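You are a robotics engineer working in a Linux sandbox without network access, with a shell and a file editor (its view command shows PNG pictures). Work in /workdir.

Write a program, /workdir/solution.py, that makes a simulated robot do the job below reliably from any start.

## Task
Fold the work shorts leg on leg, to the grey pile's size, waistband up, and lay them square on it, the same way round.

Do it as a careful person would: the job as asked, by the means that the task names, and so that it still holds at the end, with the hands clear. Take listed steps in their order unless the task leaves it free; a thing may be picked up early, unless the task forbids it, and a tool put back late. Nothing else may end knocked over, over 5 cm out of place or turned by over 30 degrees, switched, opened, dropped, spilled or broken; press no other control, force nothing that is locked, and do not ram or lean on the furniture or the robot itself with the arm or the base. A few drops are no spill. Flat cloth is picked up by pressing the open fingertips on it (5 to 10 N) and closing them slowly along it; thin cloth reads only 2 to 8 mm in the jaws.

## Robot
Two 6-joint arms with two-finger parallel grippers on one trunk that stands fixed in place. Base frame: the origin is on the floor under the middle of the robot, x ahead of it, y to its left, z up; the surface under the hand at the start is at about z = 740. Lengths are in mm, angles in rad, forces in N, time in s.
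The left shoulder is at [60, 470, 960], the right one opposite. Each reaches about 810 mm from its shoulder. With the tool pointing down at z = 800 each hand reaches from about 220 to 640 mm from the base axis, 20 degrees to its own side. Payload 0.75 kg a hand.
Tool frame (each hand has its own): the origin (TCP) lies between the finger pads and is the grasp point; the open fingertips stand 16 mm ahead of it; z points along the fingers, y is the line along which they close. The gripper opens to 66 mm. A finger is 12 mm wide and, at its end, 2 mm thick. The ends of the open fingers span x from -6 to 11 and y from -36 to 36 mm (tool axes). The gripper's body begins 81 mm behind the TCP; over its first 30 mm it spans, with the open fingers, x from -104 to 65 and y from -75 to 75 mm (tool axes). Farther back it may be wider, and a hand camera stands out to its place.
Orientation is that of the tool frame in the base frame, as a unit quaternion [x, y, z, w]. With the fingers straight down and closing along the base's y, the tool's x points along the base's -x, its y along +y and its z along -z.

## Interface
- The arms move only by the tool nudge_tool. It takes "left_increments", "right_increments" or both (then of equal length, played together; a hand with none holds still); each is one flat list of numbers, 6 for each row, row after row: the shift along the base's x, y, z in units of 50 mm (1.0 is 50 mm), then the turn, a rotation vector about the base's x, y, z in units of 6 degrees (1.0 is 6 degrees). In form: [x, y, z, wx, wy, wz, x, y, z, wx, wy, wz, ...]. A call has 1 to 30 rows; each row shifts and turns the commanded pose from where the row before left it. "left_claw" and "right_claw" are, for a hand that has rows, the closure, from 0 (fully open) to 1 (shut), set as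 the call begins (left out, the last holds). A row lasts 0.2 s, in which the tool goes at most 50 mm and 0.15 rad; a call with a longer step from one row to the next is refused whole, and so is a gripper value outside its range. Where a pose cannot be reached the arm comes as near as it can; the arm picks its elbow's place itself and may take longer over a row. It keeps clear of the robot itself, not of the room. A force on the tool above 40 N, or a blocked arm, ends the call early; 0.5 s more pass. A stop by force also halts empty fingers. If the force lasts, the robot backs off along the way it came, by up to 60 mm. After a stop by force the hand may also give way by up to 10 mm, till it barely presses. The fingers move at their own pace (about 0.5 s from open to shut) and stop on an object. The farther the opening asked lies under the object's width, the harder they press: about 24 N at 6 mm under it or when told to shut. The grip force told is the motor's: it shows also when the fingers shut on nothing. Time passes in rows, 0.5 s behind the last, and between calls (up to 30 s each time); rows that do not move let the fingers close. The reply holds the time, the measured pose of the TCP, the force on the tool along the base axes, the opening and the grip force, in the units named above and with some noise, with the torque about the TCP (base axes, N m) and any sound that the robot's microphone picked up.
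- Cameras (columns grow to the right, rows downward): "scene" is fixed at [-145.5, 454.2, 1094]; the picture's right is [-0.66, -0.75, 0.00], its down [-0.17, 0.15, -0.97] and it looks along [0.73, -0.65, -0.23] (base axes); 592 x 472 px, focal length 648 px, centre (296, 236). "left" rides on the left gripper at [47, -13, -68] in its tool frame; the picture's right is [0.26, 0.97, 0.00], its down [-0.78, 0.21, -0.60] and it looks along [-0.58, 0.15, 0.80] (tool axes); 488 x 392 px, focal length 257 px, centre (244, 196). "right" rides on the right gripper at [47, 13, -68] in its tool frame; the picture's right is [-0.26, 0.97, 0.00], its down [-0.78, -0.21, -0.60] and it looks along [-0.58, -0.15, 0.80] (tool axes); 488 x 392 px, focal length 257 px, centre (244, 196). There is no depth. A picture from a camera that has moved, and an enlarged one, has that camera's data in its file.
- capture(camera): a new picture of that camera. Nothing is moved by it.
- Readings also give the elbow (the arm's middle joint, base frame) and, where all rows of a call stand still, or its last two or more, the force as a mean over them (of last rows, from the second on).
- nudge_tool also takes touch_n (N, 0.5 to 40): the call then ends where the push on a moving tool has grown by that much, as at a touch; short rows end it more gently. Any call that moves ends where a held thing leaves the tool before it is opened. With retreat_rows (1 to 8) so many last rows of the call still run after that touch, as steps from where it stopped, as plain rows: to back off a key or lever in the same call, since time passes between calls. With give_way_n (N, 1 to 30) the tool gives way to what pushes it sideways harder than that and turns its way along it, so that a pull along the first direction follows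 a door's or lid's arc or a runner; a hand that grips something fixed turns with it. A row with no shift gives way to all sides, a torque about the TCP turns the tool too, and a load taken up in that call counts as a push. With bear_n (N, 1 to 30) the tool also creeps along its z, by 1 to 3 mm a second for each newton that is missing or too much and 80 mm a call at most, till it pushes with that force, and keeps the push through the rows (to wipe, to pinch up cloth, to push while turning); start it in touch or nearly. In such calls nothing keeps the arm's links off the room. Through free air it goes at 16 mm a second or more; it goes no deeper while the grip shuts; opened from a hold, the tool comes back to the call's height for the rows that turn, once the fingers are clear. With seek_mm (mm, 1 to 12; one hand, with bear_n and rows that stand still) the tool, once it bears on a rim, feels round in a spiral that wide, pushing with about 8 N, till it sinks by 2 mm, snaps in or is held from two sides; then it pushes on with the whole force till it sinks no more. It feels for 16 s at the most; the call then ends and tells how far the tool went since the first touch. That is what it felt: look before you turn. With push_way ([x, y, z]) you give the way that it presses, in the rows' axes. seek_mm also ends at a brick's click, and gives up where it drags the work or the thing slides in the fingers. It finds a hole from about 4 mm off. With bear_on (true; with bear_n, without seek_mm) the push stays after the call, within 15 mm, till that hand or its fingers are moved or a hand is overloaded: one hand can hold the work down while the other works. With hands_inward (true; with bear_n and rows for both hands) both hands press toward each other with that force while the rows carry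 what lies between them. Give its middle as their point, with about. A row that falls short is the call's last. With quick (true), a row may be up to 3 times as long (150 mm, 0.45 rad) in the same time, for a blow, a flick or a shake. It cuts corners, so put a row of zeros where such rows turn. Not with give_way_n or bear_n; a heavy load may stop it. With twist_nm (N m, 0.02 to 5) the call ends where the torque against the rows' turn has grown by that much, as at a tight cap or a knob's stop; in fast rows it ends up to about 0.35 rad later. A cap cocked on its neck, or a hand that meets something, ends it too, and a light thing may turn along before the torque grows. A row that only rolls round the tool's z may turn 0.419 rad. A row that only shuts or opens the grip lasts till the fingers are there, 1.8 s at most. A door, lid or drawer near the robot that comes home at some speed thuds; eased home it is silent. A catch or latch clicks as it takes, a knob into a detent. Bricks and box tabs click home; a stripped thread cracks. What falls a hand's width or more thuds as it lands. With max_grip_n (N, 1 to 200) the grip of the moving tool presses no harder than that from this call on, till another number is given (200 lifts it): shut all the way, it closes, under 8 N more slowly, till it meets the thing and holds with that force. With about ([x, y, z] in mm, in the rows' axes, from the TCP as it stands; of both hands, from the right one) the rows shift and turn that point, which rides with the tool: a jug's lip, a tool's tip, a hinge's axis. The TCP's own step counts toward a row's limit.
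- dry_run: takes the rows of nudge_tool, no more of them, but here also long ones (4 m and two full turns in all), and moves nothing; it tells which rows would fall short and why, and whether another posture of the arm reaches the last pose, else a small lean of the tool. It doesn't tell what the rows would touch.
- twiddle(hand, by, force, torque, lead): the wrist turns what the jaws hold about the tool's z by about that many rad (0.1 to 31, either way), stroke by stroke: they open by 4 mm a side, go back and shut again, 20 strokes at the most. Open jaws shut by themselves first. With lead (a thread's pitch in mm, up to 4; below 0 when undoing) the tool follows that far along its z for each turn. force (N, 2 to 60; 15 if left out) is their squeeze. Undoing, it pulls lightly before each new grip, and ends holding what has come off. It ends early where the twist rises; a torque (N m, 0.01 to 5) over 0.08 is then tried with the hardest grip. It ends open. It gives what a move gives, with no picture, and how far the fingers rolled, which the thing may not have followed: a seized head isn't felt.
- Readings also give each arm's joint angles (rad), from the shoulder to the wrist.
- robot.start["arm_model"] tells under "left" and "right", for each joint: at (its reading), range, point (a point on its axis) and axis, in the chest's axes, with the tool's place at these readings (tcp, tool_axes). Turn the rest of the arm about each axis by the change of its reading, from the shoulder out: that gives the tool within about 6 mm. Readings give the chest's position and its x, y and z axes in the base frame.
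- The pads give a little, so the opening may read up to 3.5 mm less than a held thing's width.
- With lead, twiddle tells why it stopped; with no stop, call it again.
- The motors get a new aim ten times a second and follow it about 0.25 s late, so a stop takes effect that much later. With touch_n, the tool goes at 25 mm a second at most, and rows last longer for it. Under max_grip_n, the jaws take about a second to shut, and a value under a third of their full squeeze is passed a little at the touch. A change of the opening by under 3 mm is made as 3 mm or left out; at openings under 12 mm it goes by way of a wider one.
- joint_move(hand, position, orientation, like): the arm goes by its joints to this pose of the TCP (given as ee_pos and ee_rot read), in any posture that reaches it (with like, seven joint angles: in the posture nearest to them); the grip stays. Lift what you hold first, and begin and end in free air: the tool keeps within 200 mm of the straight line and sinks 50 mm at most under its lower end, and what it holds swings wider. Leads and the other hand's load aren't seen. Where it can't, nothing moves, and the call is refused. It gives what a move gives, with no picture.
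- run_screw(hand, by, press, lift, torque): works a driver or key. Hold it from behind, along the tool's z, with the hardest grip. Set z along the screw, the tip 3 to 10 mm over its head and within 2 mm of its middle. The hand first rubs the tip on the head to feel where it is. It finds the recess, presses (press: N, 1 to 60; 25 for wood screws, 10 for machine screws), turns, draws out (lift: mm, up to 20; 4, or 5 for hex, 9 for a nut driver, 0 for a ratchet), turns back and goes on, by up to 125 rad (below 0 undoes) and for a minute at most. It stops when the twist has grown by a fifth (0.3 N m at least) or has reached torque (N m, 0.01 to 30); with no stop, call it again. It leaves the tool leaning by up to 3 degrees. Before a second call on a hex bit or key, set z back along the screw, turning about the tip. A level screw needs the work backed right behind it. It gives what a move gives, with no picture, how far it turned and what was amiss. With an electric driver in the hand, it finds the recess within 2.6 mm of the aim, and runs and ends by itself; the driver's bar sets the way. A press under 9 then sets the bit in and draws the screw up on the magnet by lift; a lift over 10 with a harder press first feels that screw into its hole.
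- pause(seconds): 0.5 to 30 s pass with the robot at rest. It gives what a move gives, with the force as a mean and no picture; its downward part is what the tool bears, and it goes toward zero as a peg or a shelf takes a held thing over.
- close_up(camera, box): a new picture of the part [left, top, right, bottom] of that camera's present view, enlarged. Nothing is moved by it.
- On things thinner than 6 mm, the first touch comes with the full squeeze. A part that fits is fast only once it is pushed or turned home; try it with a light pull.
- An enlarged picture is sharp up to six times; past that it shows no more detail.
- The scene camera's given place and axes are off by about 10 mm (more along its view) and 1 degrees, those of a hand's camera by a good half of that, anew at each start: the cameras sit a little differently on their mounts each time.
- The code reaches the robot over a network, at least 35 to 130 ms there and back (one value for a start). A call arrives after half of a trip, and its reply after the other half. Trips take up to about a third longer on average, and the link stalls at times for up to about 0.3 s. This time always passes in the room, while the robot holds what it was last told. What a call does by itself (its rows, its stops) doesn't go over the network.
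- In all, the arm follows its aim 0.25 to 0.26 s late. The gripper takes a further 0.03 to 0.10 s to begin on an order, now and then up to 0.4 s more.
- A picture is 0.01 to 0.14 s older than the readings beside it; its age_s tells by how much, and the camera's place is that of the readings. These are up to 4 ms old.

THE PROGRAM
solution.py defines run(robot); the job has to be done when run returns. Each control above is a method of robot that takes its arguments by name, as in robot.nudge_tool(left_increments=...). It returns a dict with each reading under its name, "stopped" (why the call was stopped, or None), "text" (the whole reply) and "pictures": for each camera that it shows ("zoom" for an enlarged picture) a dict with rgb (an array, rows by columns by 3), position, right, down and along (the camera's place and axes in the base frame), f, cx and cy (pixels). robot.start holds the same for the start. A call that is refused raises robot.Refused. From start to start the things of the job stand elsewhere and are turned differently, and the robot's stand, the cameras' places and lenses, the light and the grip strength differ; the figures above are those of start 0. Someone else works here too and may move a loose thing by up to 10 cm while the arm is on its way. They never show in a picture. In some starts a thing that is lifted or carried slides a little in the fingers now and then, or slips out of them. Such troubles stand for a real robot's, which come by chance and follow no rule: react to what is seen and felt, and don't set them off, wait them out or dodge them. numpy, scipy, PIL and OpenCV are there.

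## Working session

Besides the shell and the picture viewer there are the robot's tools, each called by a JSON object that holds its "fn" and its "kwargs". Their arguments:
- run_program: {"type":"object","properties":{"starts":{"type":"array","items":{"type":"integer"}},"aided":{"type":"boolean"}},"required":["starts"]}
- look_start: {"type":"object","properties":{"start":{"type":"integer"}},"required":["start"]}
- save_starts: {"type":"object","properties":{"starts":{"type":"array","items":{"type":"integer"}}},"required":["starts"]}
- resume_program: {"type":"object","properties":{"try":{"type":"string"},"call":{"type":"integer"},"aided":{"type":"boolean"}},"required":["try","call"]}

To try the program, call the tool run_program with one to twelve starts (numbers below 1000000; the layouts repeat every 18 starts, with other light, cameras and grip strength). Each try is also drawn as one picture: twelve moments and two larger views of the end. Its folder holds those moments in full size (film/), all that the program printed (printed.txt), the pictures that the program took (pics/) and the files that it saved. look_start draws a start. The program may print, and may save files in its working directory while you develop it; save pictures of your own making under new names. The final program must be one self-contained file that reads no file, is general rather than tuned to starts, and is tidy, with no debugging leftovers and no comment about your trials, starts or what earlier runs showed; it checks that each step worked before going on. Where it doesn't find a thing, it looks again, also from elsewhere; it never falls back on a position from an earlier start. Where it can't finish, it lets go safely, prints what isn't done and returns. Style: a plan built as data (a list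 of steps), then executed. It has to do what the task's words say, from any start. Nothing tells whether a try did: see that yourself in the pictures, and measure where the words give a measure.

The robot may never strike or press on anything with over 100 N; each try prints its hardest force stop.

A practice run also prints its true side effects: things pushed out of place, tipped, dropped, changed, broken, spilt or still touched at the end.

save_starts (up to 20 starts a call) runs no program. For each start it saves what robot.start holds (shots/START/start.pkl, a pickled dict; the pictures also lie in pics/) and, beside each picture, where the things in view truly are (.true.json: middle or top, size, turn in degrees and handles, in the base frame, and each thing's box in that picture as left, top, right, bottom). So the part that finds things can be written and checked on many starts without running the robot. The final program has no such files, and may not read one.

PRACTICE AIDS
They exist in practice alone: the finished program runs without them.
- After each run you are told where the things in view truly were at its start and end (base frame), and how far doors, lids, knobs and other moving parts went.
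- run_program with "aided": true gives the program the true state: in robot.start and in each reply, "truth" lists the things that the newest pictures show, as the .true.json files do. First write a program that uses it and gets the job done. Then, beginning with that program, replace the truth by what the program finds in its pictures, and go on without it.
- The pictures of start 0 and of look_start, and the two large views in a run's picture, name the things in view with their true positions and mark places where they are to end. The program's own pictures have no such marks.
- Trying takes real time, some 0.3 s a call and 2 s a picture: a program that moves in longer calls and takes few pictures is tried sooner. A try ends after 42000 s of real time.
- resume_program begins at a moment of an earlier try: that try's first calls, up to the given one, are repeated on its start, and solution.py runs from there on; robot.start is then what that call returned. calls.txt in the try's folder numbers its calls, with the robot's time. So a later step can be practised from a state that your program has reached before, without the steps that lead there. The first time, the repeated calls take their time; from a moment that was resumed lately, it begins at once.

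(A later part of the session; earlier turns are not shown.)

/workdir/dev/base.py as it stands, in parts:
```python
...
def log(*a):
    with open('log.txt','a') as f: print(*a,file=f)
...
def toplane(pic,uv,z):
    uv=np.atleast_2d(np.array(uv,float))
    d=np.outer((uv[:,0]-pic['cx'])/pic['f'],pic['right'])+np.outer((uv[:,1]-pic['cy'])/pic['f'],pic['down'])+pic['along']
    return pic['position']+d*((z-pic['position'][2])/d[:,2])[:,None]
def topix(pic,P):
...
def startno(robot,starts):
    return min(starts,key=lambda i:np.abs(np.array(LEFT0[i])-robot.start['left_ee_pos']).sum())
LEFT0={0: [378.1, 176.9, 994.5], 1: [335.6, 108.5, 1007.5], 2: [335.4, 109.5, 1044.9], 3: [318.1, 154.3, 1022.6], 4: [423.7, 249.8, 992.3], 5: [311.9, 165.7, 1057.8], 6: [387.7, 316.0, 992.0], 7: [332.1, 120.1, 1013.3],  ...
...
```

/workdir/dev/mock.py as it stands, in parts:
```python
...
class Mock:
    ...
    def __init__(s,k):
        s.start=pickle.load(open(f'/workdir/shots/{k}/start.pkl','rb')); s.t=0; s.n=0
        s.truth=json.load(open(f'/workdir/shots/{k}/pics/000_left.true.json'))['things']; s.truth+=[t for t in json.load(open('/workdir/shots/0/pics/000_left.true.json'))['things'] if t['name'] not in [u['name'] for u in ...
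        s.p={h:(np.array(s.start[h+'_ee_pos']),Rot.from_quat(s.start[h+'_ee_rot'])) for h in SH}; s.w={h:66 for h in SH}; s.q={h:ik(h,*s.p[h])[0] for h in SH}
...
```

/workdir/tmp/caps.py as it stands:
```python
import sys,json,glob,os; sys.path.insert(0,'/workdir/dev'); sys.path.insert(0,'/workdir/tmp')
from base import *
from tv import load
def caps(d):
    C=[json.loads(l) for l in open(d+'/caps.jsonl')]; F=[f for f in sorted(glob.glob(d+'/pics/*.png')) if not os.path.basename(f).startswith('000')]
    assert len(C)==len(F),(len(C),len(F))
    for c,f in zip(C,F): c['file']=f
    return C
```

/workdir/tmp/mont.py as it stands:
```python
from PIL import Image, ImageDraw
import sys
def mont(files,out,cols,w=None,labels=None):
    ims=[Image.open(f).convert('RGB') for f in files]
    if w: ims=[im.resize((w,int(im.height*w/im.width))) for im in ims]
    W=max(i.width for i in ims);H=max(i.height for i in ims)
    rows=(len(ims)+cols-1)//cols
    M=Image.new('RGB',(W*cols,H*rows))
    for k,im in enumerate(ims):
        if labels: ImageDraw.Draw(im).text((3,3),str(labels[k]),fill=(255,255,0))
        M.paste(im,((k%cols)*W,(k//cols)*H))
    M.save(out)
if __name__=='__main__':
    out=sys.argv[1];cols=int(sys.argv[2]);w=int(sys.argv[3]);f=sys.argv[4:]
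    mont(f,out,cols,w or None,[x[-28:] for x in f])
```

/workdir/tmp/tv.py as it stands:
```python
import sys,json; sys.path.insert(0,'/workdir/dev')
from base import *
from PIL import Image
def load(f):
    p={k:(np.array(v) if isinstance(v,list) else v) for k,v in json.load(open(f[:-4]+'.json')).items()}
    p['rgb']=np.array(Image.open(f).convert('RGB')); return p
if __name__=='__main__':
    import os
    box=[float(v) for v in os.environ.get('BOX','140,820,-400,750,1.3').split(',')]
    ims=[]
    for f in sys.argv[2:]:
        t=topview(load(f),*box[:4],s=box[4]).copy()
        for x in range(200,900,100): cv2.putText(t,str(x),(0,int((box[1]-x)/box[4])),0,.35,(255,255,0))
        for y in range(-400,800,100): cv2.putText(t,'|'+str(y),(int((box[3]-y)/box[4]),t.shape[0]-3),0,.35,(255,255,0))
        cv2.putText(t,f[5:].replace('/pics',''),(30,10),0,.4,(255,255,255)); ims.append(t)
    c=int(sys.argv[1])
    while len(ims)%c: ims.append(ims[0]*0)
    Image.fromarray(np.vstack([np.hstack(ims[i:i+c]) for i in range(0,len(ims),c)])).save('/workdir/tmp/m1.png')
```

View /workdir/tmp/m1.png

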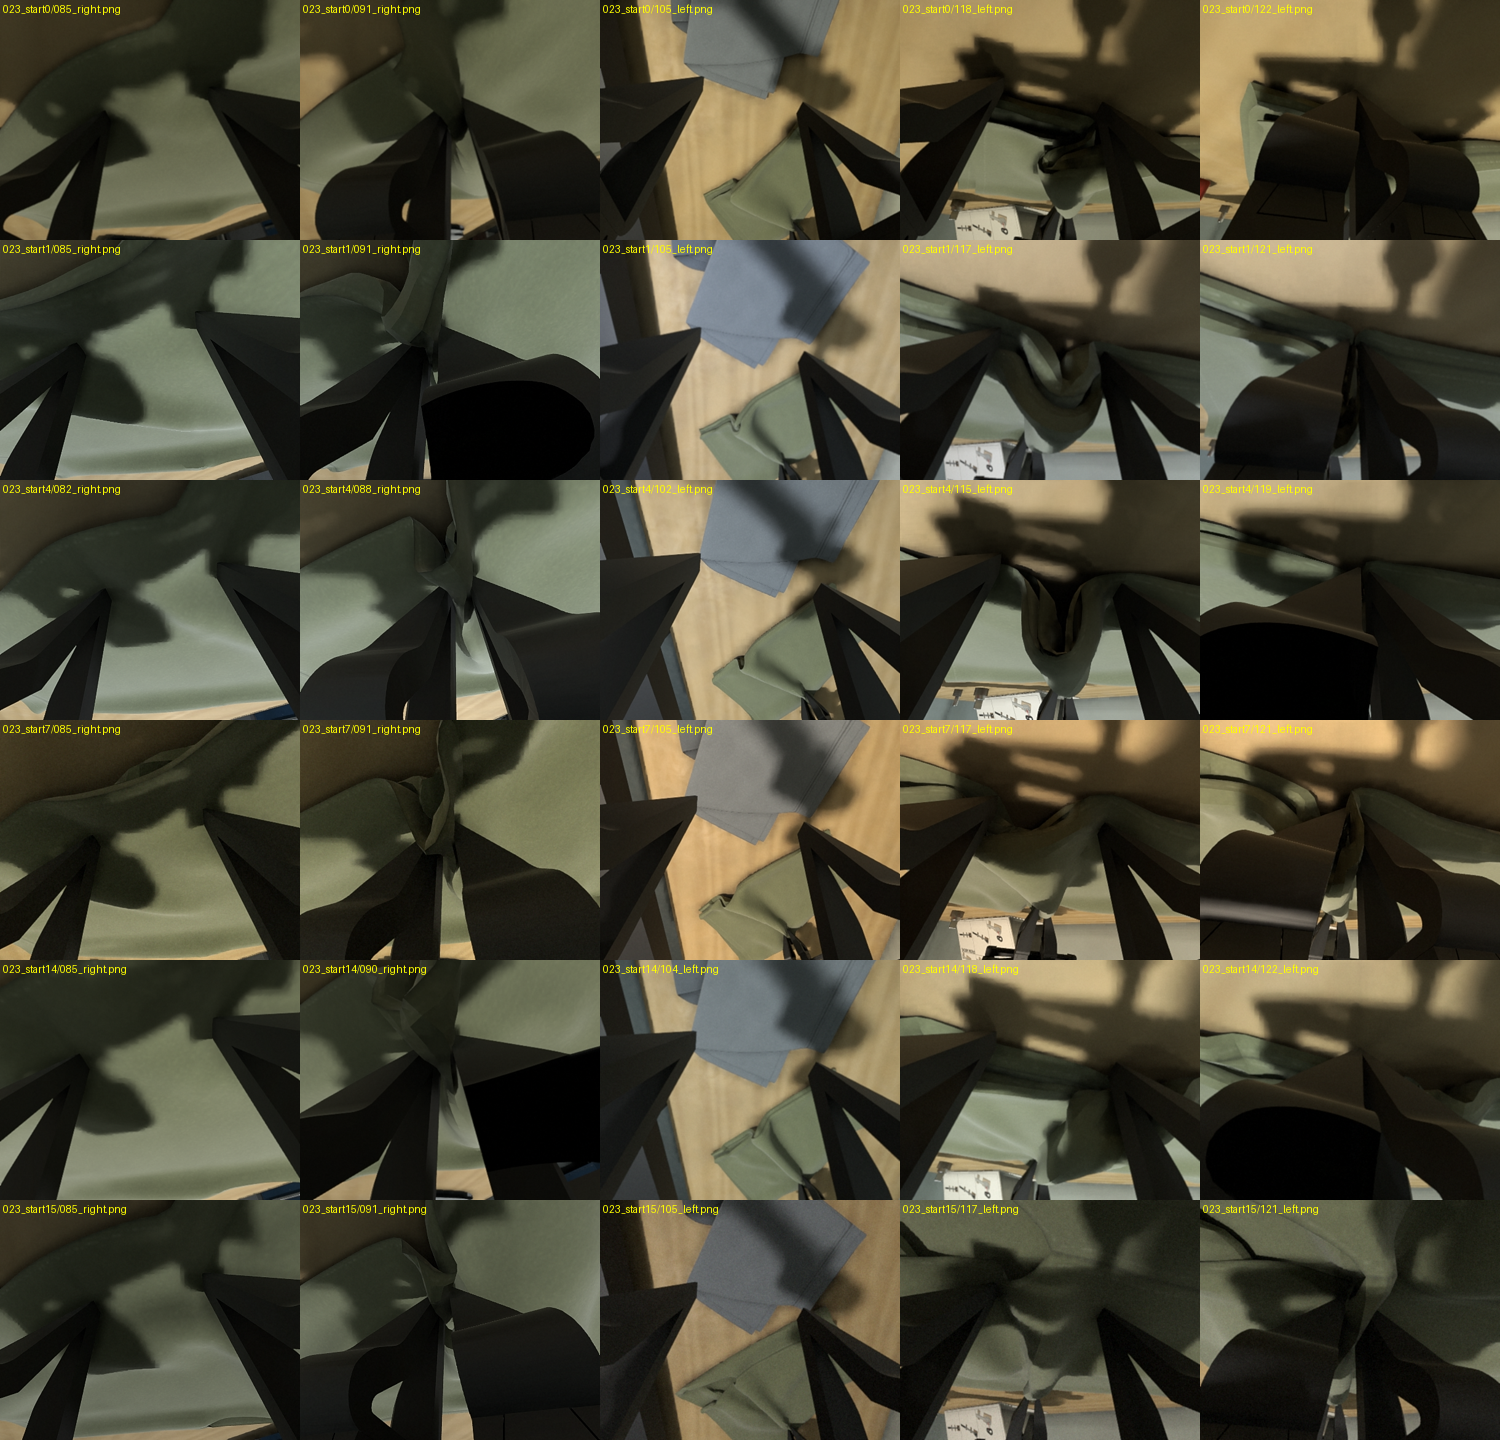

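```bash
cd /workdir && python3 - <<'EOF'
import pickle,numpy as np
s=pickle.load(open('shots/0/start.pkl','rb'))
for j in s['arm_model']['right']['joints'] if isinstance(s['arm_model']['right'],dict) and 'joints' in s['arm_model']['right'] else s['arm_model']['right'].items(): print(j)
EOF
grep -A3 -B2 SHORT runs/023_start1/log.txt | cut -c1-200 | grep -v truth; grep -E "hang|lay |carry|lift" runs/023_start7/log.txt | cut -c1-170
```

```text
('at', [0.88785, 0.17593, 0.0, 1.37235, -0.00122, 1.60815, 0.88349])
('range', [[-3.05433, 3.05433], [-1.81514, 1.22173], [0.0, 0.0], [0.03491, 3.10669], [-3.05433, 3.05433], [-1.8326, 2.19911], [-3.05433, 3.05433]])
('point', [[60.0, -470.0, -48.1], [60.0, -470.0, 0.0], [60.0, -470.0, 0.0], [130.1, -383.8, 284.9], [256.3, -228.7, 289.4], [319.4, -151.1, 291.7], [318.5, -152.4, 186.9]])
('axis', [[0.0, 0.0, 1.0], [-0.7757, 0.6311, 0.0], [0.0, 0.0, 0.0], [-0.7757, 0.6311, 0.0], [0.6309, 0.7755, 0.0224], [-0.7757, 0.6311, -0.0012], [-0.0086, -0.0124, -0.9999]])
('slides', [False, False, False, False, False, False, False])
('tcp', [317.8, -153.6, 91.9])
('tool_axes', [[-1.0, -0.0034, 0.0078], [-0.0035, 0.9999, -0.0124], [-0.0078, -0.0124, -0.9999]])
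#41 near t=59.3 left p=[534.2  -3.6 765. ] dp=[ -3.8   2.  -11.5] dr=[1.3 1.1 0.2] F=[-3.3  4.1  2.1] w=36.0 g=0.0 
#42 centre t=60.1 left p=[537.7  -8.  765.5] dp=[ -4.3  -0.2 -11. ] dr=[ 1.   0.7 -0.2] F=[-4.4  4.8  2.3] w=36.0 g=0.1 
   SHORT ['left hand out of reach, approached as far as the arm can: row 13 (row 13: joint 2 at its end (1 is at the shoulder); short by 0.0 mm and 0.0 rad)']
#43 bear t=63.3 left p=[543.5 -12.3 763.5] dp=[  1.5  -4.5 -13. ] dr=[ 0.3 -1.  -0.8] F=[-2.2  1.7 12.1] w=36.3 g=0.8 short
#45 shut t=66.1 left p=[546.1 -10.6 763.3] dp=[ 2.6  1.7 -0.2] dr=[-0.7 -0.1  0.5] F=[-2.2  4.5 11.8] w=8.3 g=22.2 
   grab left F=12 roll 0.4->-0.3 M=[0.29, 0.06, 0.11] tip [554.8 -13.2 752.2] moved [ 2.6  1.7 -0.2] w=8.3
--
#106 carry t=164.1 right p=[ 513.2  131.6 1033.2] dp=[-12.8  -4.3 -44.2] dr=[-1.6  0.8  0.4] F=[-0.7 -2.2  0.4] w=6.7 g=17.6 
   SHORT ['right hand out of reach, approached as far as the arm can: row 27 (row 27: joint 2 at its end (1 is at the shoulder); short by 14.0 mm and 0.017 rad)']
#108 lay t=170.3 left p=[394.2 456.1 788.2] dp=[  1.7  -0.2 -19.2] dr=[-0.6 -1.6 -0.3] F=[ 7.5 -3.9 21. ] w=1.7 g=23.5 short
#108 lay t=170.3 right p=[324.4 232.7 798.5] dp=[ 30.9 -18.6  -1.3] dr=[-0.  -1.2 -2. ] F=[ 2.1 -4.6 14.5] w=7.4 g=18.9 short
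#112 open t=172.1 left p=[386.9 460.2 784.1] dp=[-7.3  4.1 -4.1] dr=[ 0.2  0.5 -0.2] F=[ 2.1 -1.7 14.9] w=20.3 g=0.8 
#112 open t=172.1 right p=[313.5 235.7 792.3] dp=[-10.9   3.   -6.2] dr=[-0.4  0.2  1. ] F=[ 2.7 -3.9 10.9] w=20.2 g=1.3 
   SHORT ["right hand out of reach, approached as far as the arm can: row 2 (row 2: the arm would meet the robot's body; short by 8.0 mm and 0.0 rad)"]
#113  t=173.1 left p=[378.6 462.3 785.2] dp=[   4.2   -3.4 -113. ] dr=[ 0.1  0.3 -0.6] F=[ 9.  -5.2  9. ] w=21.6 g=4.0 short
#113  t=173.1 right p=[304.7 226.6 791.5] dp=[ 24.5  50.2 -97. ] dr=[-0.8  0.2  0.6] F=[3.7 5.7 5.7] w=20.2 g=1.7 short
#114  t=176.7 left p=[367.9 469.8 784.4] dp=[-10.7   7.5  -0.8] dr=[-0.   1.6 -0.1] F=[-3.6 -1.2 11.4] w=64.8 g=0.1 
#48 hang t=73.9 left p=[643.7  44.6 947.3] dp=[-11.9  -6.6 -46. ] dr=[ 2.2  2.7 -1.1] F=[-0.7 -0.5 -2.8] w=4.8 g=5.0 
#48 hang t=73.9 right p=[ 432.9 -291.8 1070.6] dp=[ -6.1  -4.6 -22.4] dr=[-0.3  1.1 -0.1] F=[-2.5 -0.2 -4.4] w=3.7 g=32.8 
#52 lay t=80.2 left p=[566.4 208.2 764.2] dp=[ -6.   -2.9 -12.6] dr=[-0.1  0.3 -0.6] F=[-2.1 -0.5  3.1] w=4.8 g=5.0 
#52 lay t=80.2 right p=[253.4 -59.2 761.4] dp=[ -0.1 -12.9 -20.2] dr=[-0.7  0.3 -0. ] F=[-0.9 -4.3  5.5] w=3.7 g=32.8 
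#53 lay t=81.4 left p=[564.  212.3 760.3] dp=[-2.7 -6.4 -7.7] dr=[-0.5 -0.5 -0.1] F=[ 6.9 -4.9 10.3] w=5.1 g=5.4 
#53 lay t=81.4 right p=[252.1 -44.  759.7] dp=[  8.3 -10.4  -8.1] dr=[ 0.3 -0.4 -0.5] F=[ 0.5 -8.1 20.6] w=3.7 g=33.1 
#102 lift t=153.8 left p=[ 365.   -10.6 1032.3] dp=[-15.6   5.5 -57.1] dr=[2.5 1.5 0.1] F=[ 4.1 -7.  -0.8] w=3.7 g=33.2 
#102 lift t=153.8 right p=[ 488.7 -196.9 1040.9] dp=[-12.7   3.1 -47.8] dr=[-0.7  2.7  1.3] F=[-0.4  3.4 -3.1] w=6.8 g=25.3 
#106 carry t=160.4 left p=[ 595.9  336.3 1048.6] dp=[-21.8  -4.1 -40.5] dr=[ 0.2  1.7 -0.9] F=[-5.7 -1.7 -2.5] w=3.1 g=32.7 
#106 carry t=160.4 right p=[ 519.5  130.2 1034.4] dp=[-11.6  -3.5 -42.7] dr=[-1.5  0.8  0.6] F=[-1.1  0.4 -0.9] w=7.1 g=25.0 
#108 lay t=166.6 left p=[388.  434.5 792.8] dp=[  2.8 -10.8 -14.6] dr=[-0.9 -3.2 -1.1] F=[10.4 -8.4 33.3] w=3.1 g=32.2 
#108 lay t=166.6 right p=[325.3 225.9 796.2] dp=[ 30.2 -15.8  -5. ] dr=[ 1.1 -1.9 -2.1] F=[ 1.2 -8.9 17.7] w=8.2 g=28.3 
```

```bash
cd /workdir && python3 - <<'EOF'
import sys; sys.path.insert(0,'/workdir/tmp')
from caps import *
from mont import mont
fs=[]
for k in (1,7,15,12):
    C=caps(f'runs/023_start{k}')
    j=[j for j,c in enumerate(C) if c['cam']=='left' and np.linalg.norm(load(c['file'])['position']-[400,260,1120])<45][0]
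    s=[c for c in C[j:] if c['cam']=='scene']; l=[c for c in C[j:] if c['cam']=='left' and load(c['file'])['position'][2]>1110 and load(c['file'])['along'][2]<-.95]
    fs+=[s[0]['file'],s[1]['file'],s[2]['file'],l[1]['file']]
mont(fs,'tmp/m1.png',4,380,[f[5:].replace('/pics','') for f in fs])
EOF
for k in 0 1 3 4 6 7 10 11 12 13 14 15; do grep -E "shut.*left|hang.*left" runs/023_start$k/log.txt | head -2 | sed 's/p=.*F=/F=/' | tr '\n' ' '; echo; done
```

```text
#45 shut t=63.4 left F=[-3.3  3.1 13.5] w=5.5 g=16.1  #48 hang t=70.0 left F=[ 1.1 -2.4 -2.4] w=3.8 g=23.6  
#45 shut t=66.1 left F=[-2.2  4.5 11.8] w=8.3 g=22.2  #48 hang t=72.6 left F=[ 0.2 -3.  -2. ] w=2.9 g=23.4  
#43 shut t=62.6 left F=[ 2.  -3.9 10.9] w=7.6 g=15.6 short #46 hang t=69.3 left F=[ 1.1 -2.3 -1.8] w=4.9 g=6.7  
#43 shut t=61.8 left F=[ 0.9 -1.7 14.5] w=4.3 g=26.6  #46 hang t=68.2 left F=[ 0.8 -3.2 -2.1] w=3.8 g=27.1  
#43 shut t=62.6 left F=[-4.4  3.7 12.3] w=2.8 g=15.9  #46 hang t=69.3 left F=[ 0.4 -1.3 -1.8] w=2.4 g=14.7  
#45 shut t=67.4 left F=[-3.2  4.7 12.8] w=6.8 g=11.4  #48 hang t=73.9 left F=[-0.7 -0.5 -2.8] w=4.8 g=5.0  
#45 shut t=67.3 left F=[ 1.  -3.3 12.1] w=3.2 g=4.0 short 
#45 shut t=56.7 left F=[-0.8 -1.9 10. ] w=2.9 g=31.7 short #48 hang t=63.1 left F=[ 0.  -2.3 -3.8] w=2.7 g=31.6  
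#45 shut t=68.1 left F=[-3.9  4.6 12.9] w=7.8 g=17.1  #48 hang t=74.5 left F=[ 5.7 -4.5 -0.9] w=8.1 g=18.1  
#44 shut t=66.2 left F=[-0.9 -0.1  9.7] w=8.5 g=7.3 short #47 hang t=72.7 left F=[ 0.  -2.1 -2.4] w=7.8 g=5.3  
#45 shut t=68.7 left F=[-0.8  0.4 13.3] w=8.4 g=11.0  #48 hang t=75.2 left F=[ 1.4 -1.7 -1.6] w=3.8 g=31.6  
#45 shut t=60.8 left F=[ 0.1 -1.3 13.1] w=4.2 g=33.0  #48 hang t=67.2 left F=[ 3.9 -3.7 -0.8] w=3.0 g=33.0  
```

View /workdir/tmp/m1.png

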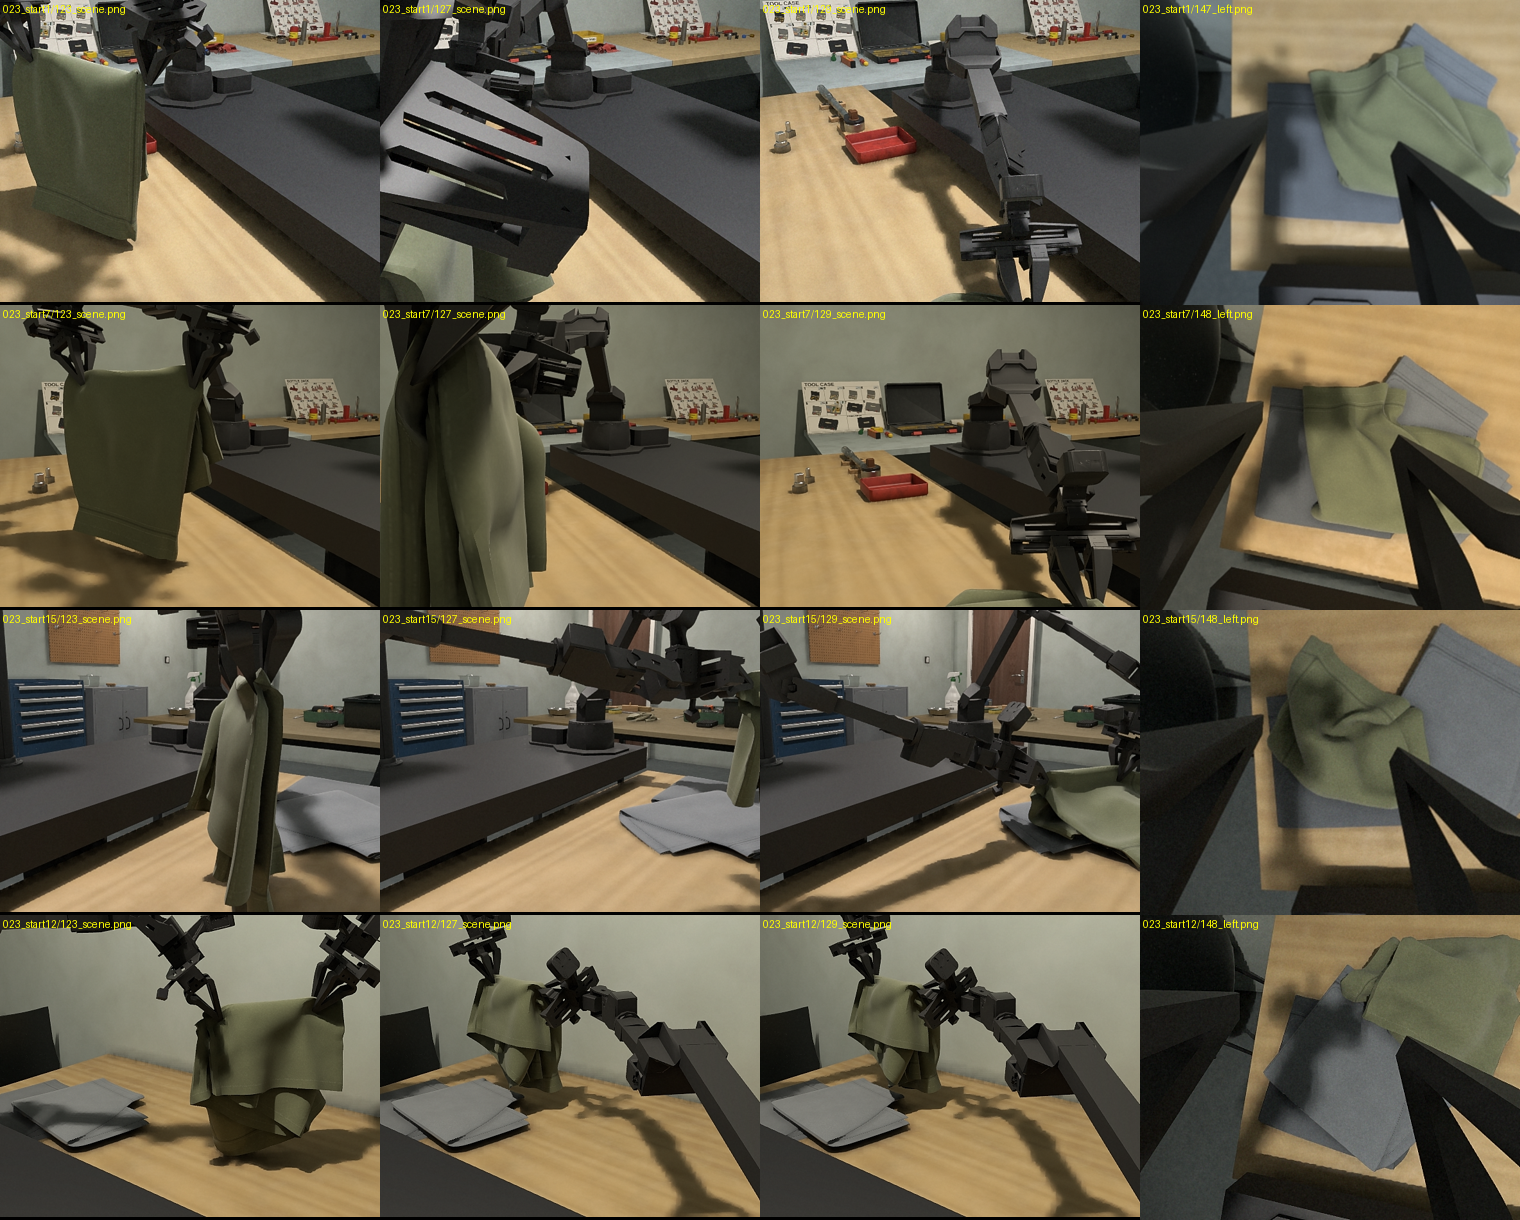

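```bash
cd /workdir
python3 - <<'EOF'
import sys; sys.path.insert(0,'/workdir/tmp')
from mont import mont
import glob
fs=[]
for k in (0,4,7,12):
    d=f'runs/023_start{k}/pics/'
    fs+=[d+'002_right.png',d+'005_left.png',d+'009_left.png',d+'021_right.png']
mont(fs,'tmp/m1.png',4,380,[f[5:].replace('/pics','') for f in fs])
EOF
```

```text
(no output)
```

View /workdir/tmp/m1.png

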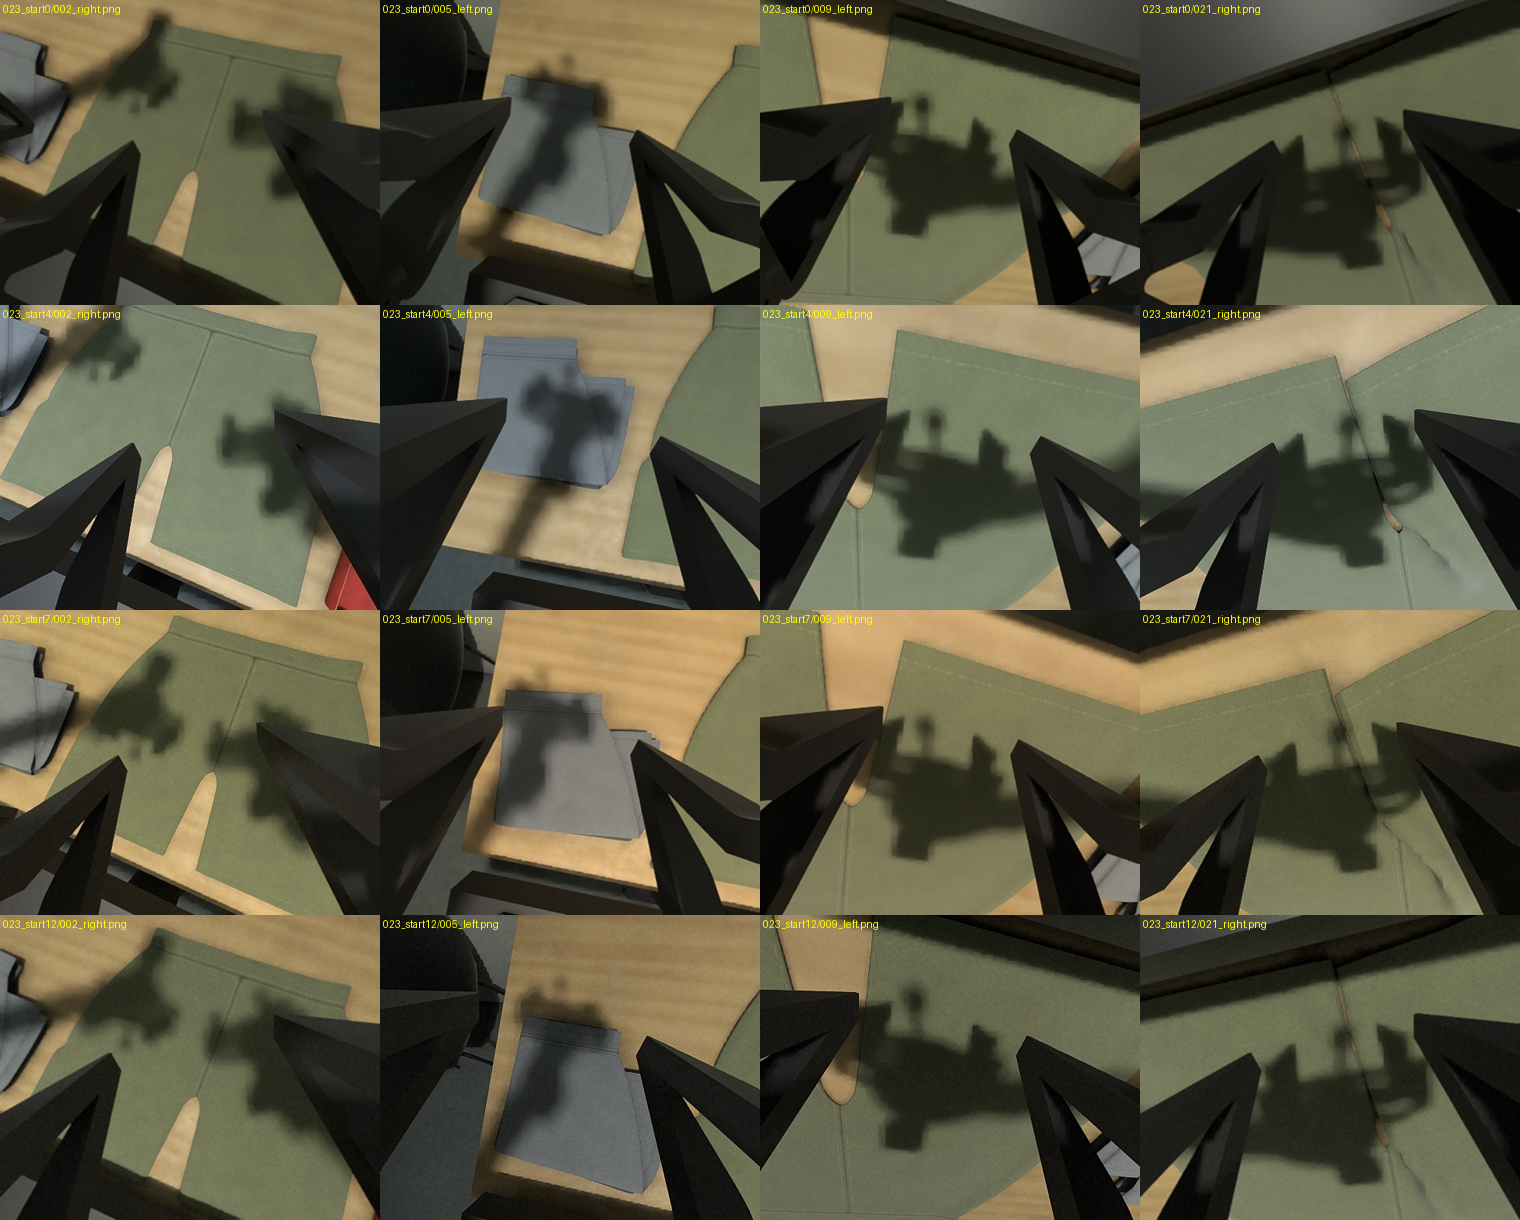

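```bash
cd /workdir && cat > tmp/t.py <<'EOF'
import sys; sys.path.insert(0,'/workdir/tmp')
from caps import *
# chroma of wood / green / grey, lit and shaded, from known places
def lc(rgb):
    x=np.log(cv2.GaussianBlur(rgb.astype('f4'),(0,0),1.2)+2); return np.dstack([x[...,0]-x[...,1],x[...,2]-x[...,1],x[...,1]])
from PIL import Image
H=[]
for k in (0,1,3,4,6,7,10,11,12,13,14,15):
    row=[]
    for n in ('002_right','005_left'):
        c=lc(load(f'runs/023_start{k}/pics/{n}.png')['rgb']).reshape(-1,3)
        im=np.zeros((130,130,3),'f4')
        for j,(lo,hi) in enumerate(((4.3,9),(3.6,4.3),(0,3.6))):
            m=(c[:,2]>lo)&(c[:,2]<=hi); h=np.histogram2d(c[m,1],c[m,0],130,[[-.9,.4],[-.5,.8]])[0]; im[...,j]=np.log1p(h)/6*255
        im=im.clip(0,255).astype('u1'); im[90,:]=60; im[:,50]=60; im[0]=im[:,0]=255; row.append(cv2.resize(im,None,fx=1.4,fy=1.4))
    H.append(np.hstack(row))
Image.fromarray(np.vstack([np.hstack(H[i:i+4]) for i in (0,4,8)])).save('tmp/m1.png')
EOF
python3 tmp/t.py
```

```text
(no output)
```

View /workdir/tmp/m1.png

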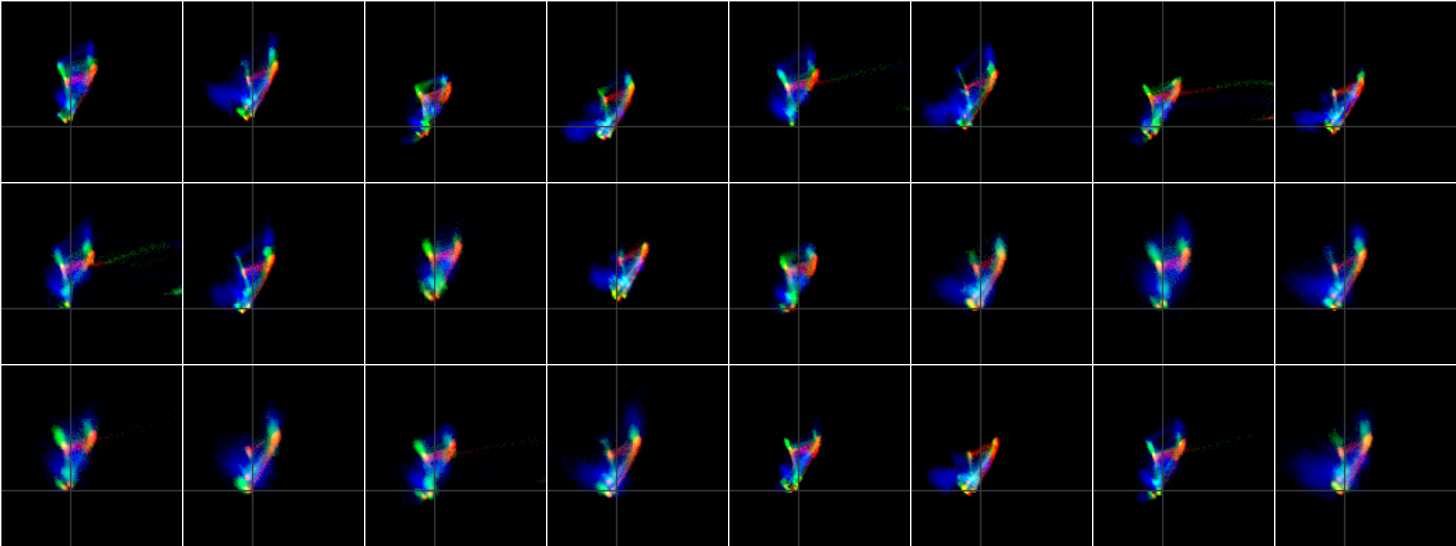

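```bash
cd /workdir && cat > dev/vis.py <<'EOF'
from scipy.optimize import least_squares
from scipy.spatial import cKDTree
def classes(rgb):
    """masks of wood, green cloth and grey cloth"""
    x=np.log(cv2.GaussianBlur(rgb.astype('f4'),(0,0),1.0)+2); r,bl,v=x[...,0]-x[...,1],x[...,2]-x[...,1],x[...,1]
    tan=(r>0.07)&(r<0.45)&(bl<-0.12)&(v>np.percentile(v,55))
    if tan.sum()<300: wr,wb,wv=0.19,-0.42,np.percentile(v,95)
    else:
        top=np.percentile(r[tan],85); tan&=r>top-0.07; wr,wb,wv=(np.median(c[tan]) for c in (r,bl,v))
    r=r-wr; bl=bl-wb; v=v-wv
    wood=(r>-0.11)&(r<0.2)&(bl<0.2)&(v>-2.2)
    green=(r<=-0.11)&(r>-0.45)&(bl<0.23)&(bl+r<0.03)&(v>-2.3)
    grey=(r<-0.08)&(r>-0.42)&(bl>0.25)&(v>-1.6)
    k=np.ones((3,3),'u1')
    return [cv2.morphologyEx(m.astype('u1'),cv2.MORPH_OPEN,k) for m in (wood,green,grey)]
def rim(a,b,reach=3):
    """pixels (u, v) on the border of mask a that have mask b just outside, with outward normals"""
    n,lab,st,_=cv2.connectedComponentsWithStats(a); a=(st[:,4]>400)[lab].astype('u1')*a
    e=a.astype(bool)&~cv2.erode(a,cv2.getStructuringElement(cv2.MORPH_CROSS,(3,3))).astype(bool); vv,uu=np.nonzero(e)
    s=cv2.GaussianBlur(a.astype('f4'),(0,0),2.5); N=-np.c_[cv2.Sobel(s,-1,1,0)[vv,uu],cv2.Sobel(s,-1,0,1)[vv,uu]]; N/=np.linalg.norm(N,axis=1,keepdims=True)+1e-9
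    P=np.c_[uu,vv].astype(float); ok=np.ones(len(P),bool); H,W=a.shape
    for m,d in ((b,reach),(b,reach+3),(a,-3),(a,-6)):
        Q=np.rint(P+N*d).astype(int); ins=(Q>=0).all(1)&(Q[:,0]<W)&(Q[:,1]<H); Q[~ins]=0; ok&=ins&(m[Q[:,1],Q[:,0]]>0)
    return (P+0.5+N*0.45)[ok],N[ok]
def moved(pic,w,t=(0,0,0)):
    R=Rot.from_rotvec(w); return {**pic,'position':pic['position']+t,**{k:R.apply(pic[k]) for k in ('right','down','along')}}
EOF
cat > tmp/t.py <<'EOF'
import sys; sys.path.insert(0,'/workdir/tmp')
from caps import *
exec(open('dev/vis.py').read())
from PIL import Image
H=[]
for k in (0,1,3,4,6,7,10,11,12,13,14,15):
    for n in ('002_right','005_left'):
        p=load(f'runs/023_start{k}/pics/{n}.png'); w,g,y=classes(p['rgb'])
        im=(p['rgb']*0.4+np.dstack([w,g,y])*110).clip(0,255).astype('u1')
        for m,c in ((g,(255,255,255)),(y,(255,255,0))):
            P,N=rim(m,w,3 if m is g else 5)
            for u,v in P: im[max(0,int(v)-1):int(v)+1,max(0,int(u)-1):int(u)+1]=c
        H.append(cv2.resize(im,None,fx=.52,fy=.52,interpolation=cv2.INTER_AREA))
Image.fromarray(np.vstack([np.hstack(H[i:i+6]) for i in range(0,24,6)])).save('tmp/m1.png')
EOF
python3 tmp/t.py
```

```text
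(no output)
```

View /workdir/tmp/m1.png

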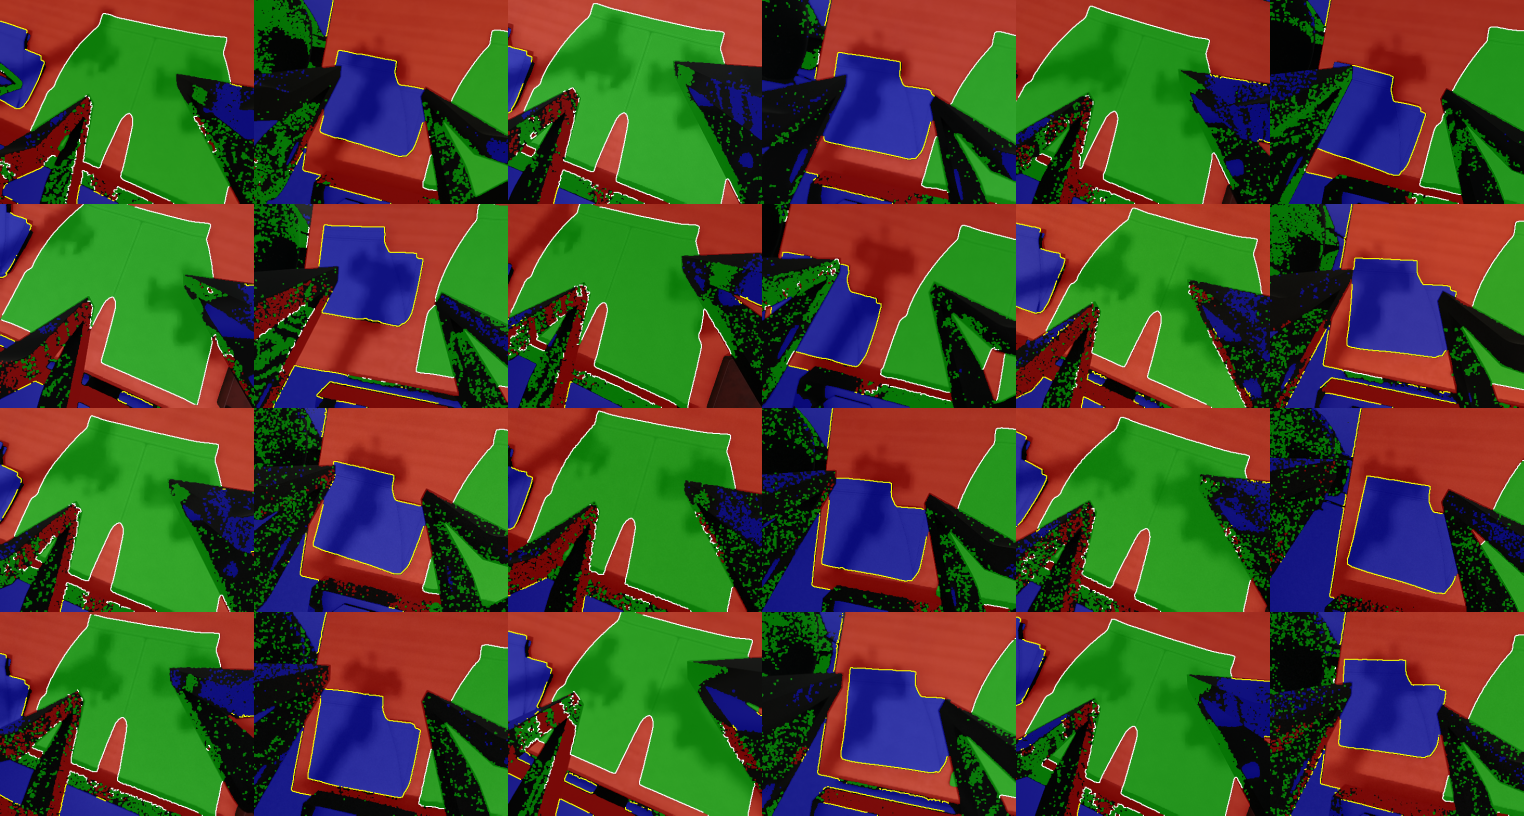

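```bash
cd /workdir && cat > tmp/t.py <<'EOF'
import sys; sys.path.insert(0,'/workdir/tmp')
from caps import *
from PIL import Image
out=[]
for h in ('left','right'):
    U=np.zeros((392,488))
    for k in (0,1,3,4,6,7,11,12,13,14,15):
        C=[c['file'] for c in caps(f'runs/023_start{k}') if c['cam']==h]
        fs=C[:3] if h=='left' else C[:2]+[f for f in C[6:] if abs(load(f)['position'][2]-1145)<20 and load(f)['along'][2]<-.95][:1]
        fs+=[f'runs/023_start{k}/pics/000_{h}.png']
        G=[cv2.GaussianBlur(load(f)['rgb'][...,1].astype('f4'),(0,0),1.5) for f in fs]; M=np.max([g/np.percentile(g,90) for g in G],0)
        U+=M<0.42
    out.append((U/11*200+(U>0)*55).astype('u1'))
im=np.hstack([out[0],out[1][:,::-1]]); im=np.dstack([im]*3).copy()
for x in range(0,488,50):
    for o in (0,488): cv2.line(im,(x+o,0),(x+o,391),(0,90,0)); cv2.putText(im,str(x),(x+o,10),0,.35,(255,255,0))
for y in range(0,392,50): cv2.line(im,(0,y),(975,y),(0,90,0)); cv2.putText(im,str(y),(0,y),0,.35,(255,255,0))
Image.fromarray(im).save('tmp/m1.png')
print([load(f'runs/023_start{k}/pics/000_left.png')['f'] for k in (0,1,3,4,6,7,11,12,13,14,15)])
import pickle
for k in range(0,18,2):
    s=pickle.load(open(f'shots/{k}/start.pkl','rb')); p=s['pictures']['left']; R=Rot.from_quat(s['left_ee_rot']); print(k,p['rgb'].shape,R.inv().apply(p['position']-np.array(s['left_ee_pos'])),R.inv().apply(p['along'])*100,p['f'])
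EOF
python3 tmp/t.py
```

```text
[257.4, 257.4, 257.4, 257.4, 257.4, 257.4, 257.4, 257.4, 257.4, 257.4, 257.4]
0 (392, 488, 3) [ 47.6 -13.8 -67.8] [-57.6  15.2  80.3] 257.4
2 (392, 488, 3) [ 48.5 -13.4 -67.5] [-57.7  15.2  80.3] 257.4
4 (392, 488, 3) [ 46.8 -13.  -67.9] [-57.6  15.4  80.3] 257.4
6 (392, 488, 3) [ 47.5 -11.1 -67.7] [-57.6  15.1  80.4] 257.4
8 (392, 488, 3) [ 47.1 -11.5 -67.8] [-57.6  15.3  80.3] 257.4
10 (392, 488, 3) [ 47.7 -13.5 -67.9] [-57.6  15.4  80.3] 257.4
12 (392, 488, 3) [ 46.7 -12.7 -67.8] [-57.6  15.4  80.3] 257.4
14 (392, 488, 3) [ 46.5 -11.9 -67.8] [-57.7  15.5  80.2] 257.4
16 (392, 488, 3) [ 48.2 -13.4 -67.8] [-57.6  15.2  80.3] 257.4
```

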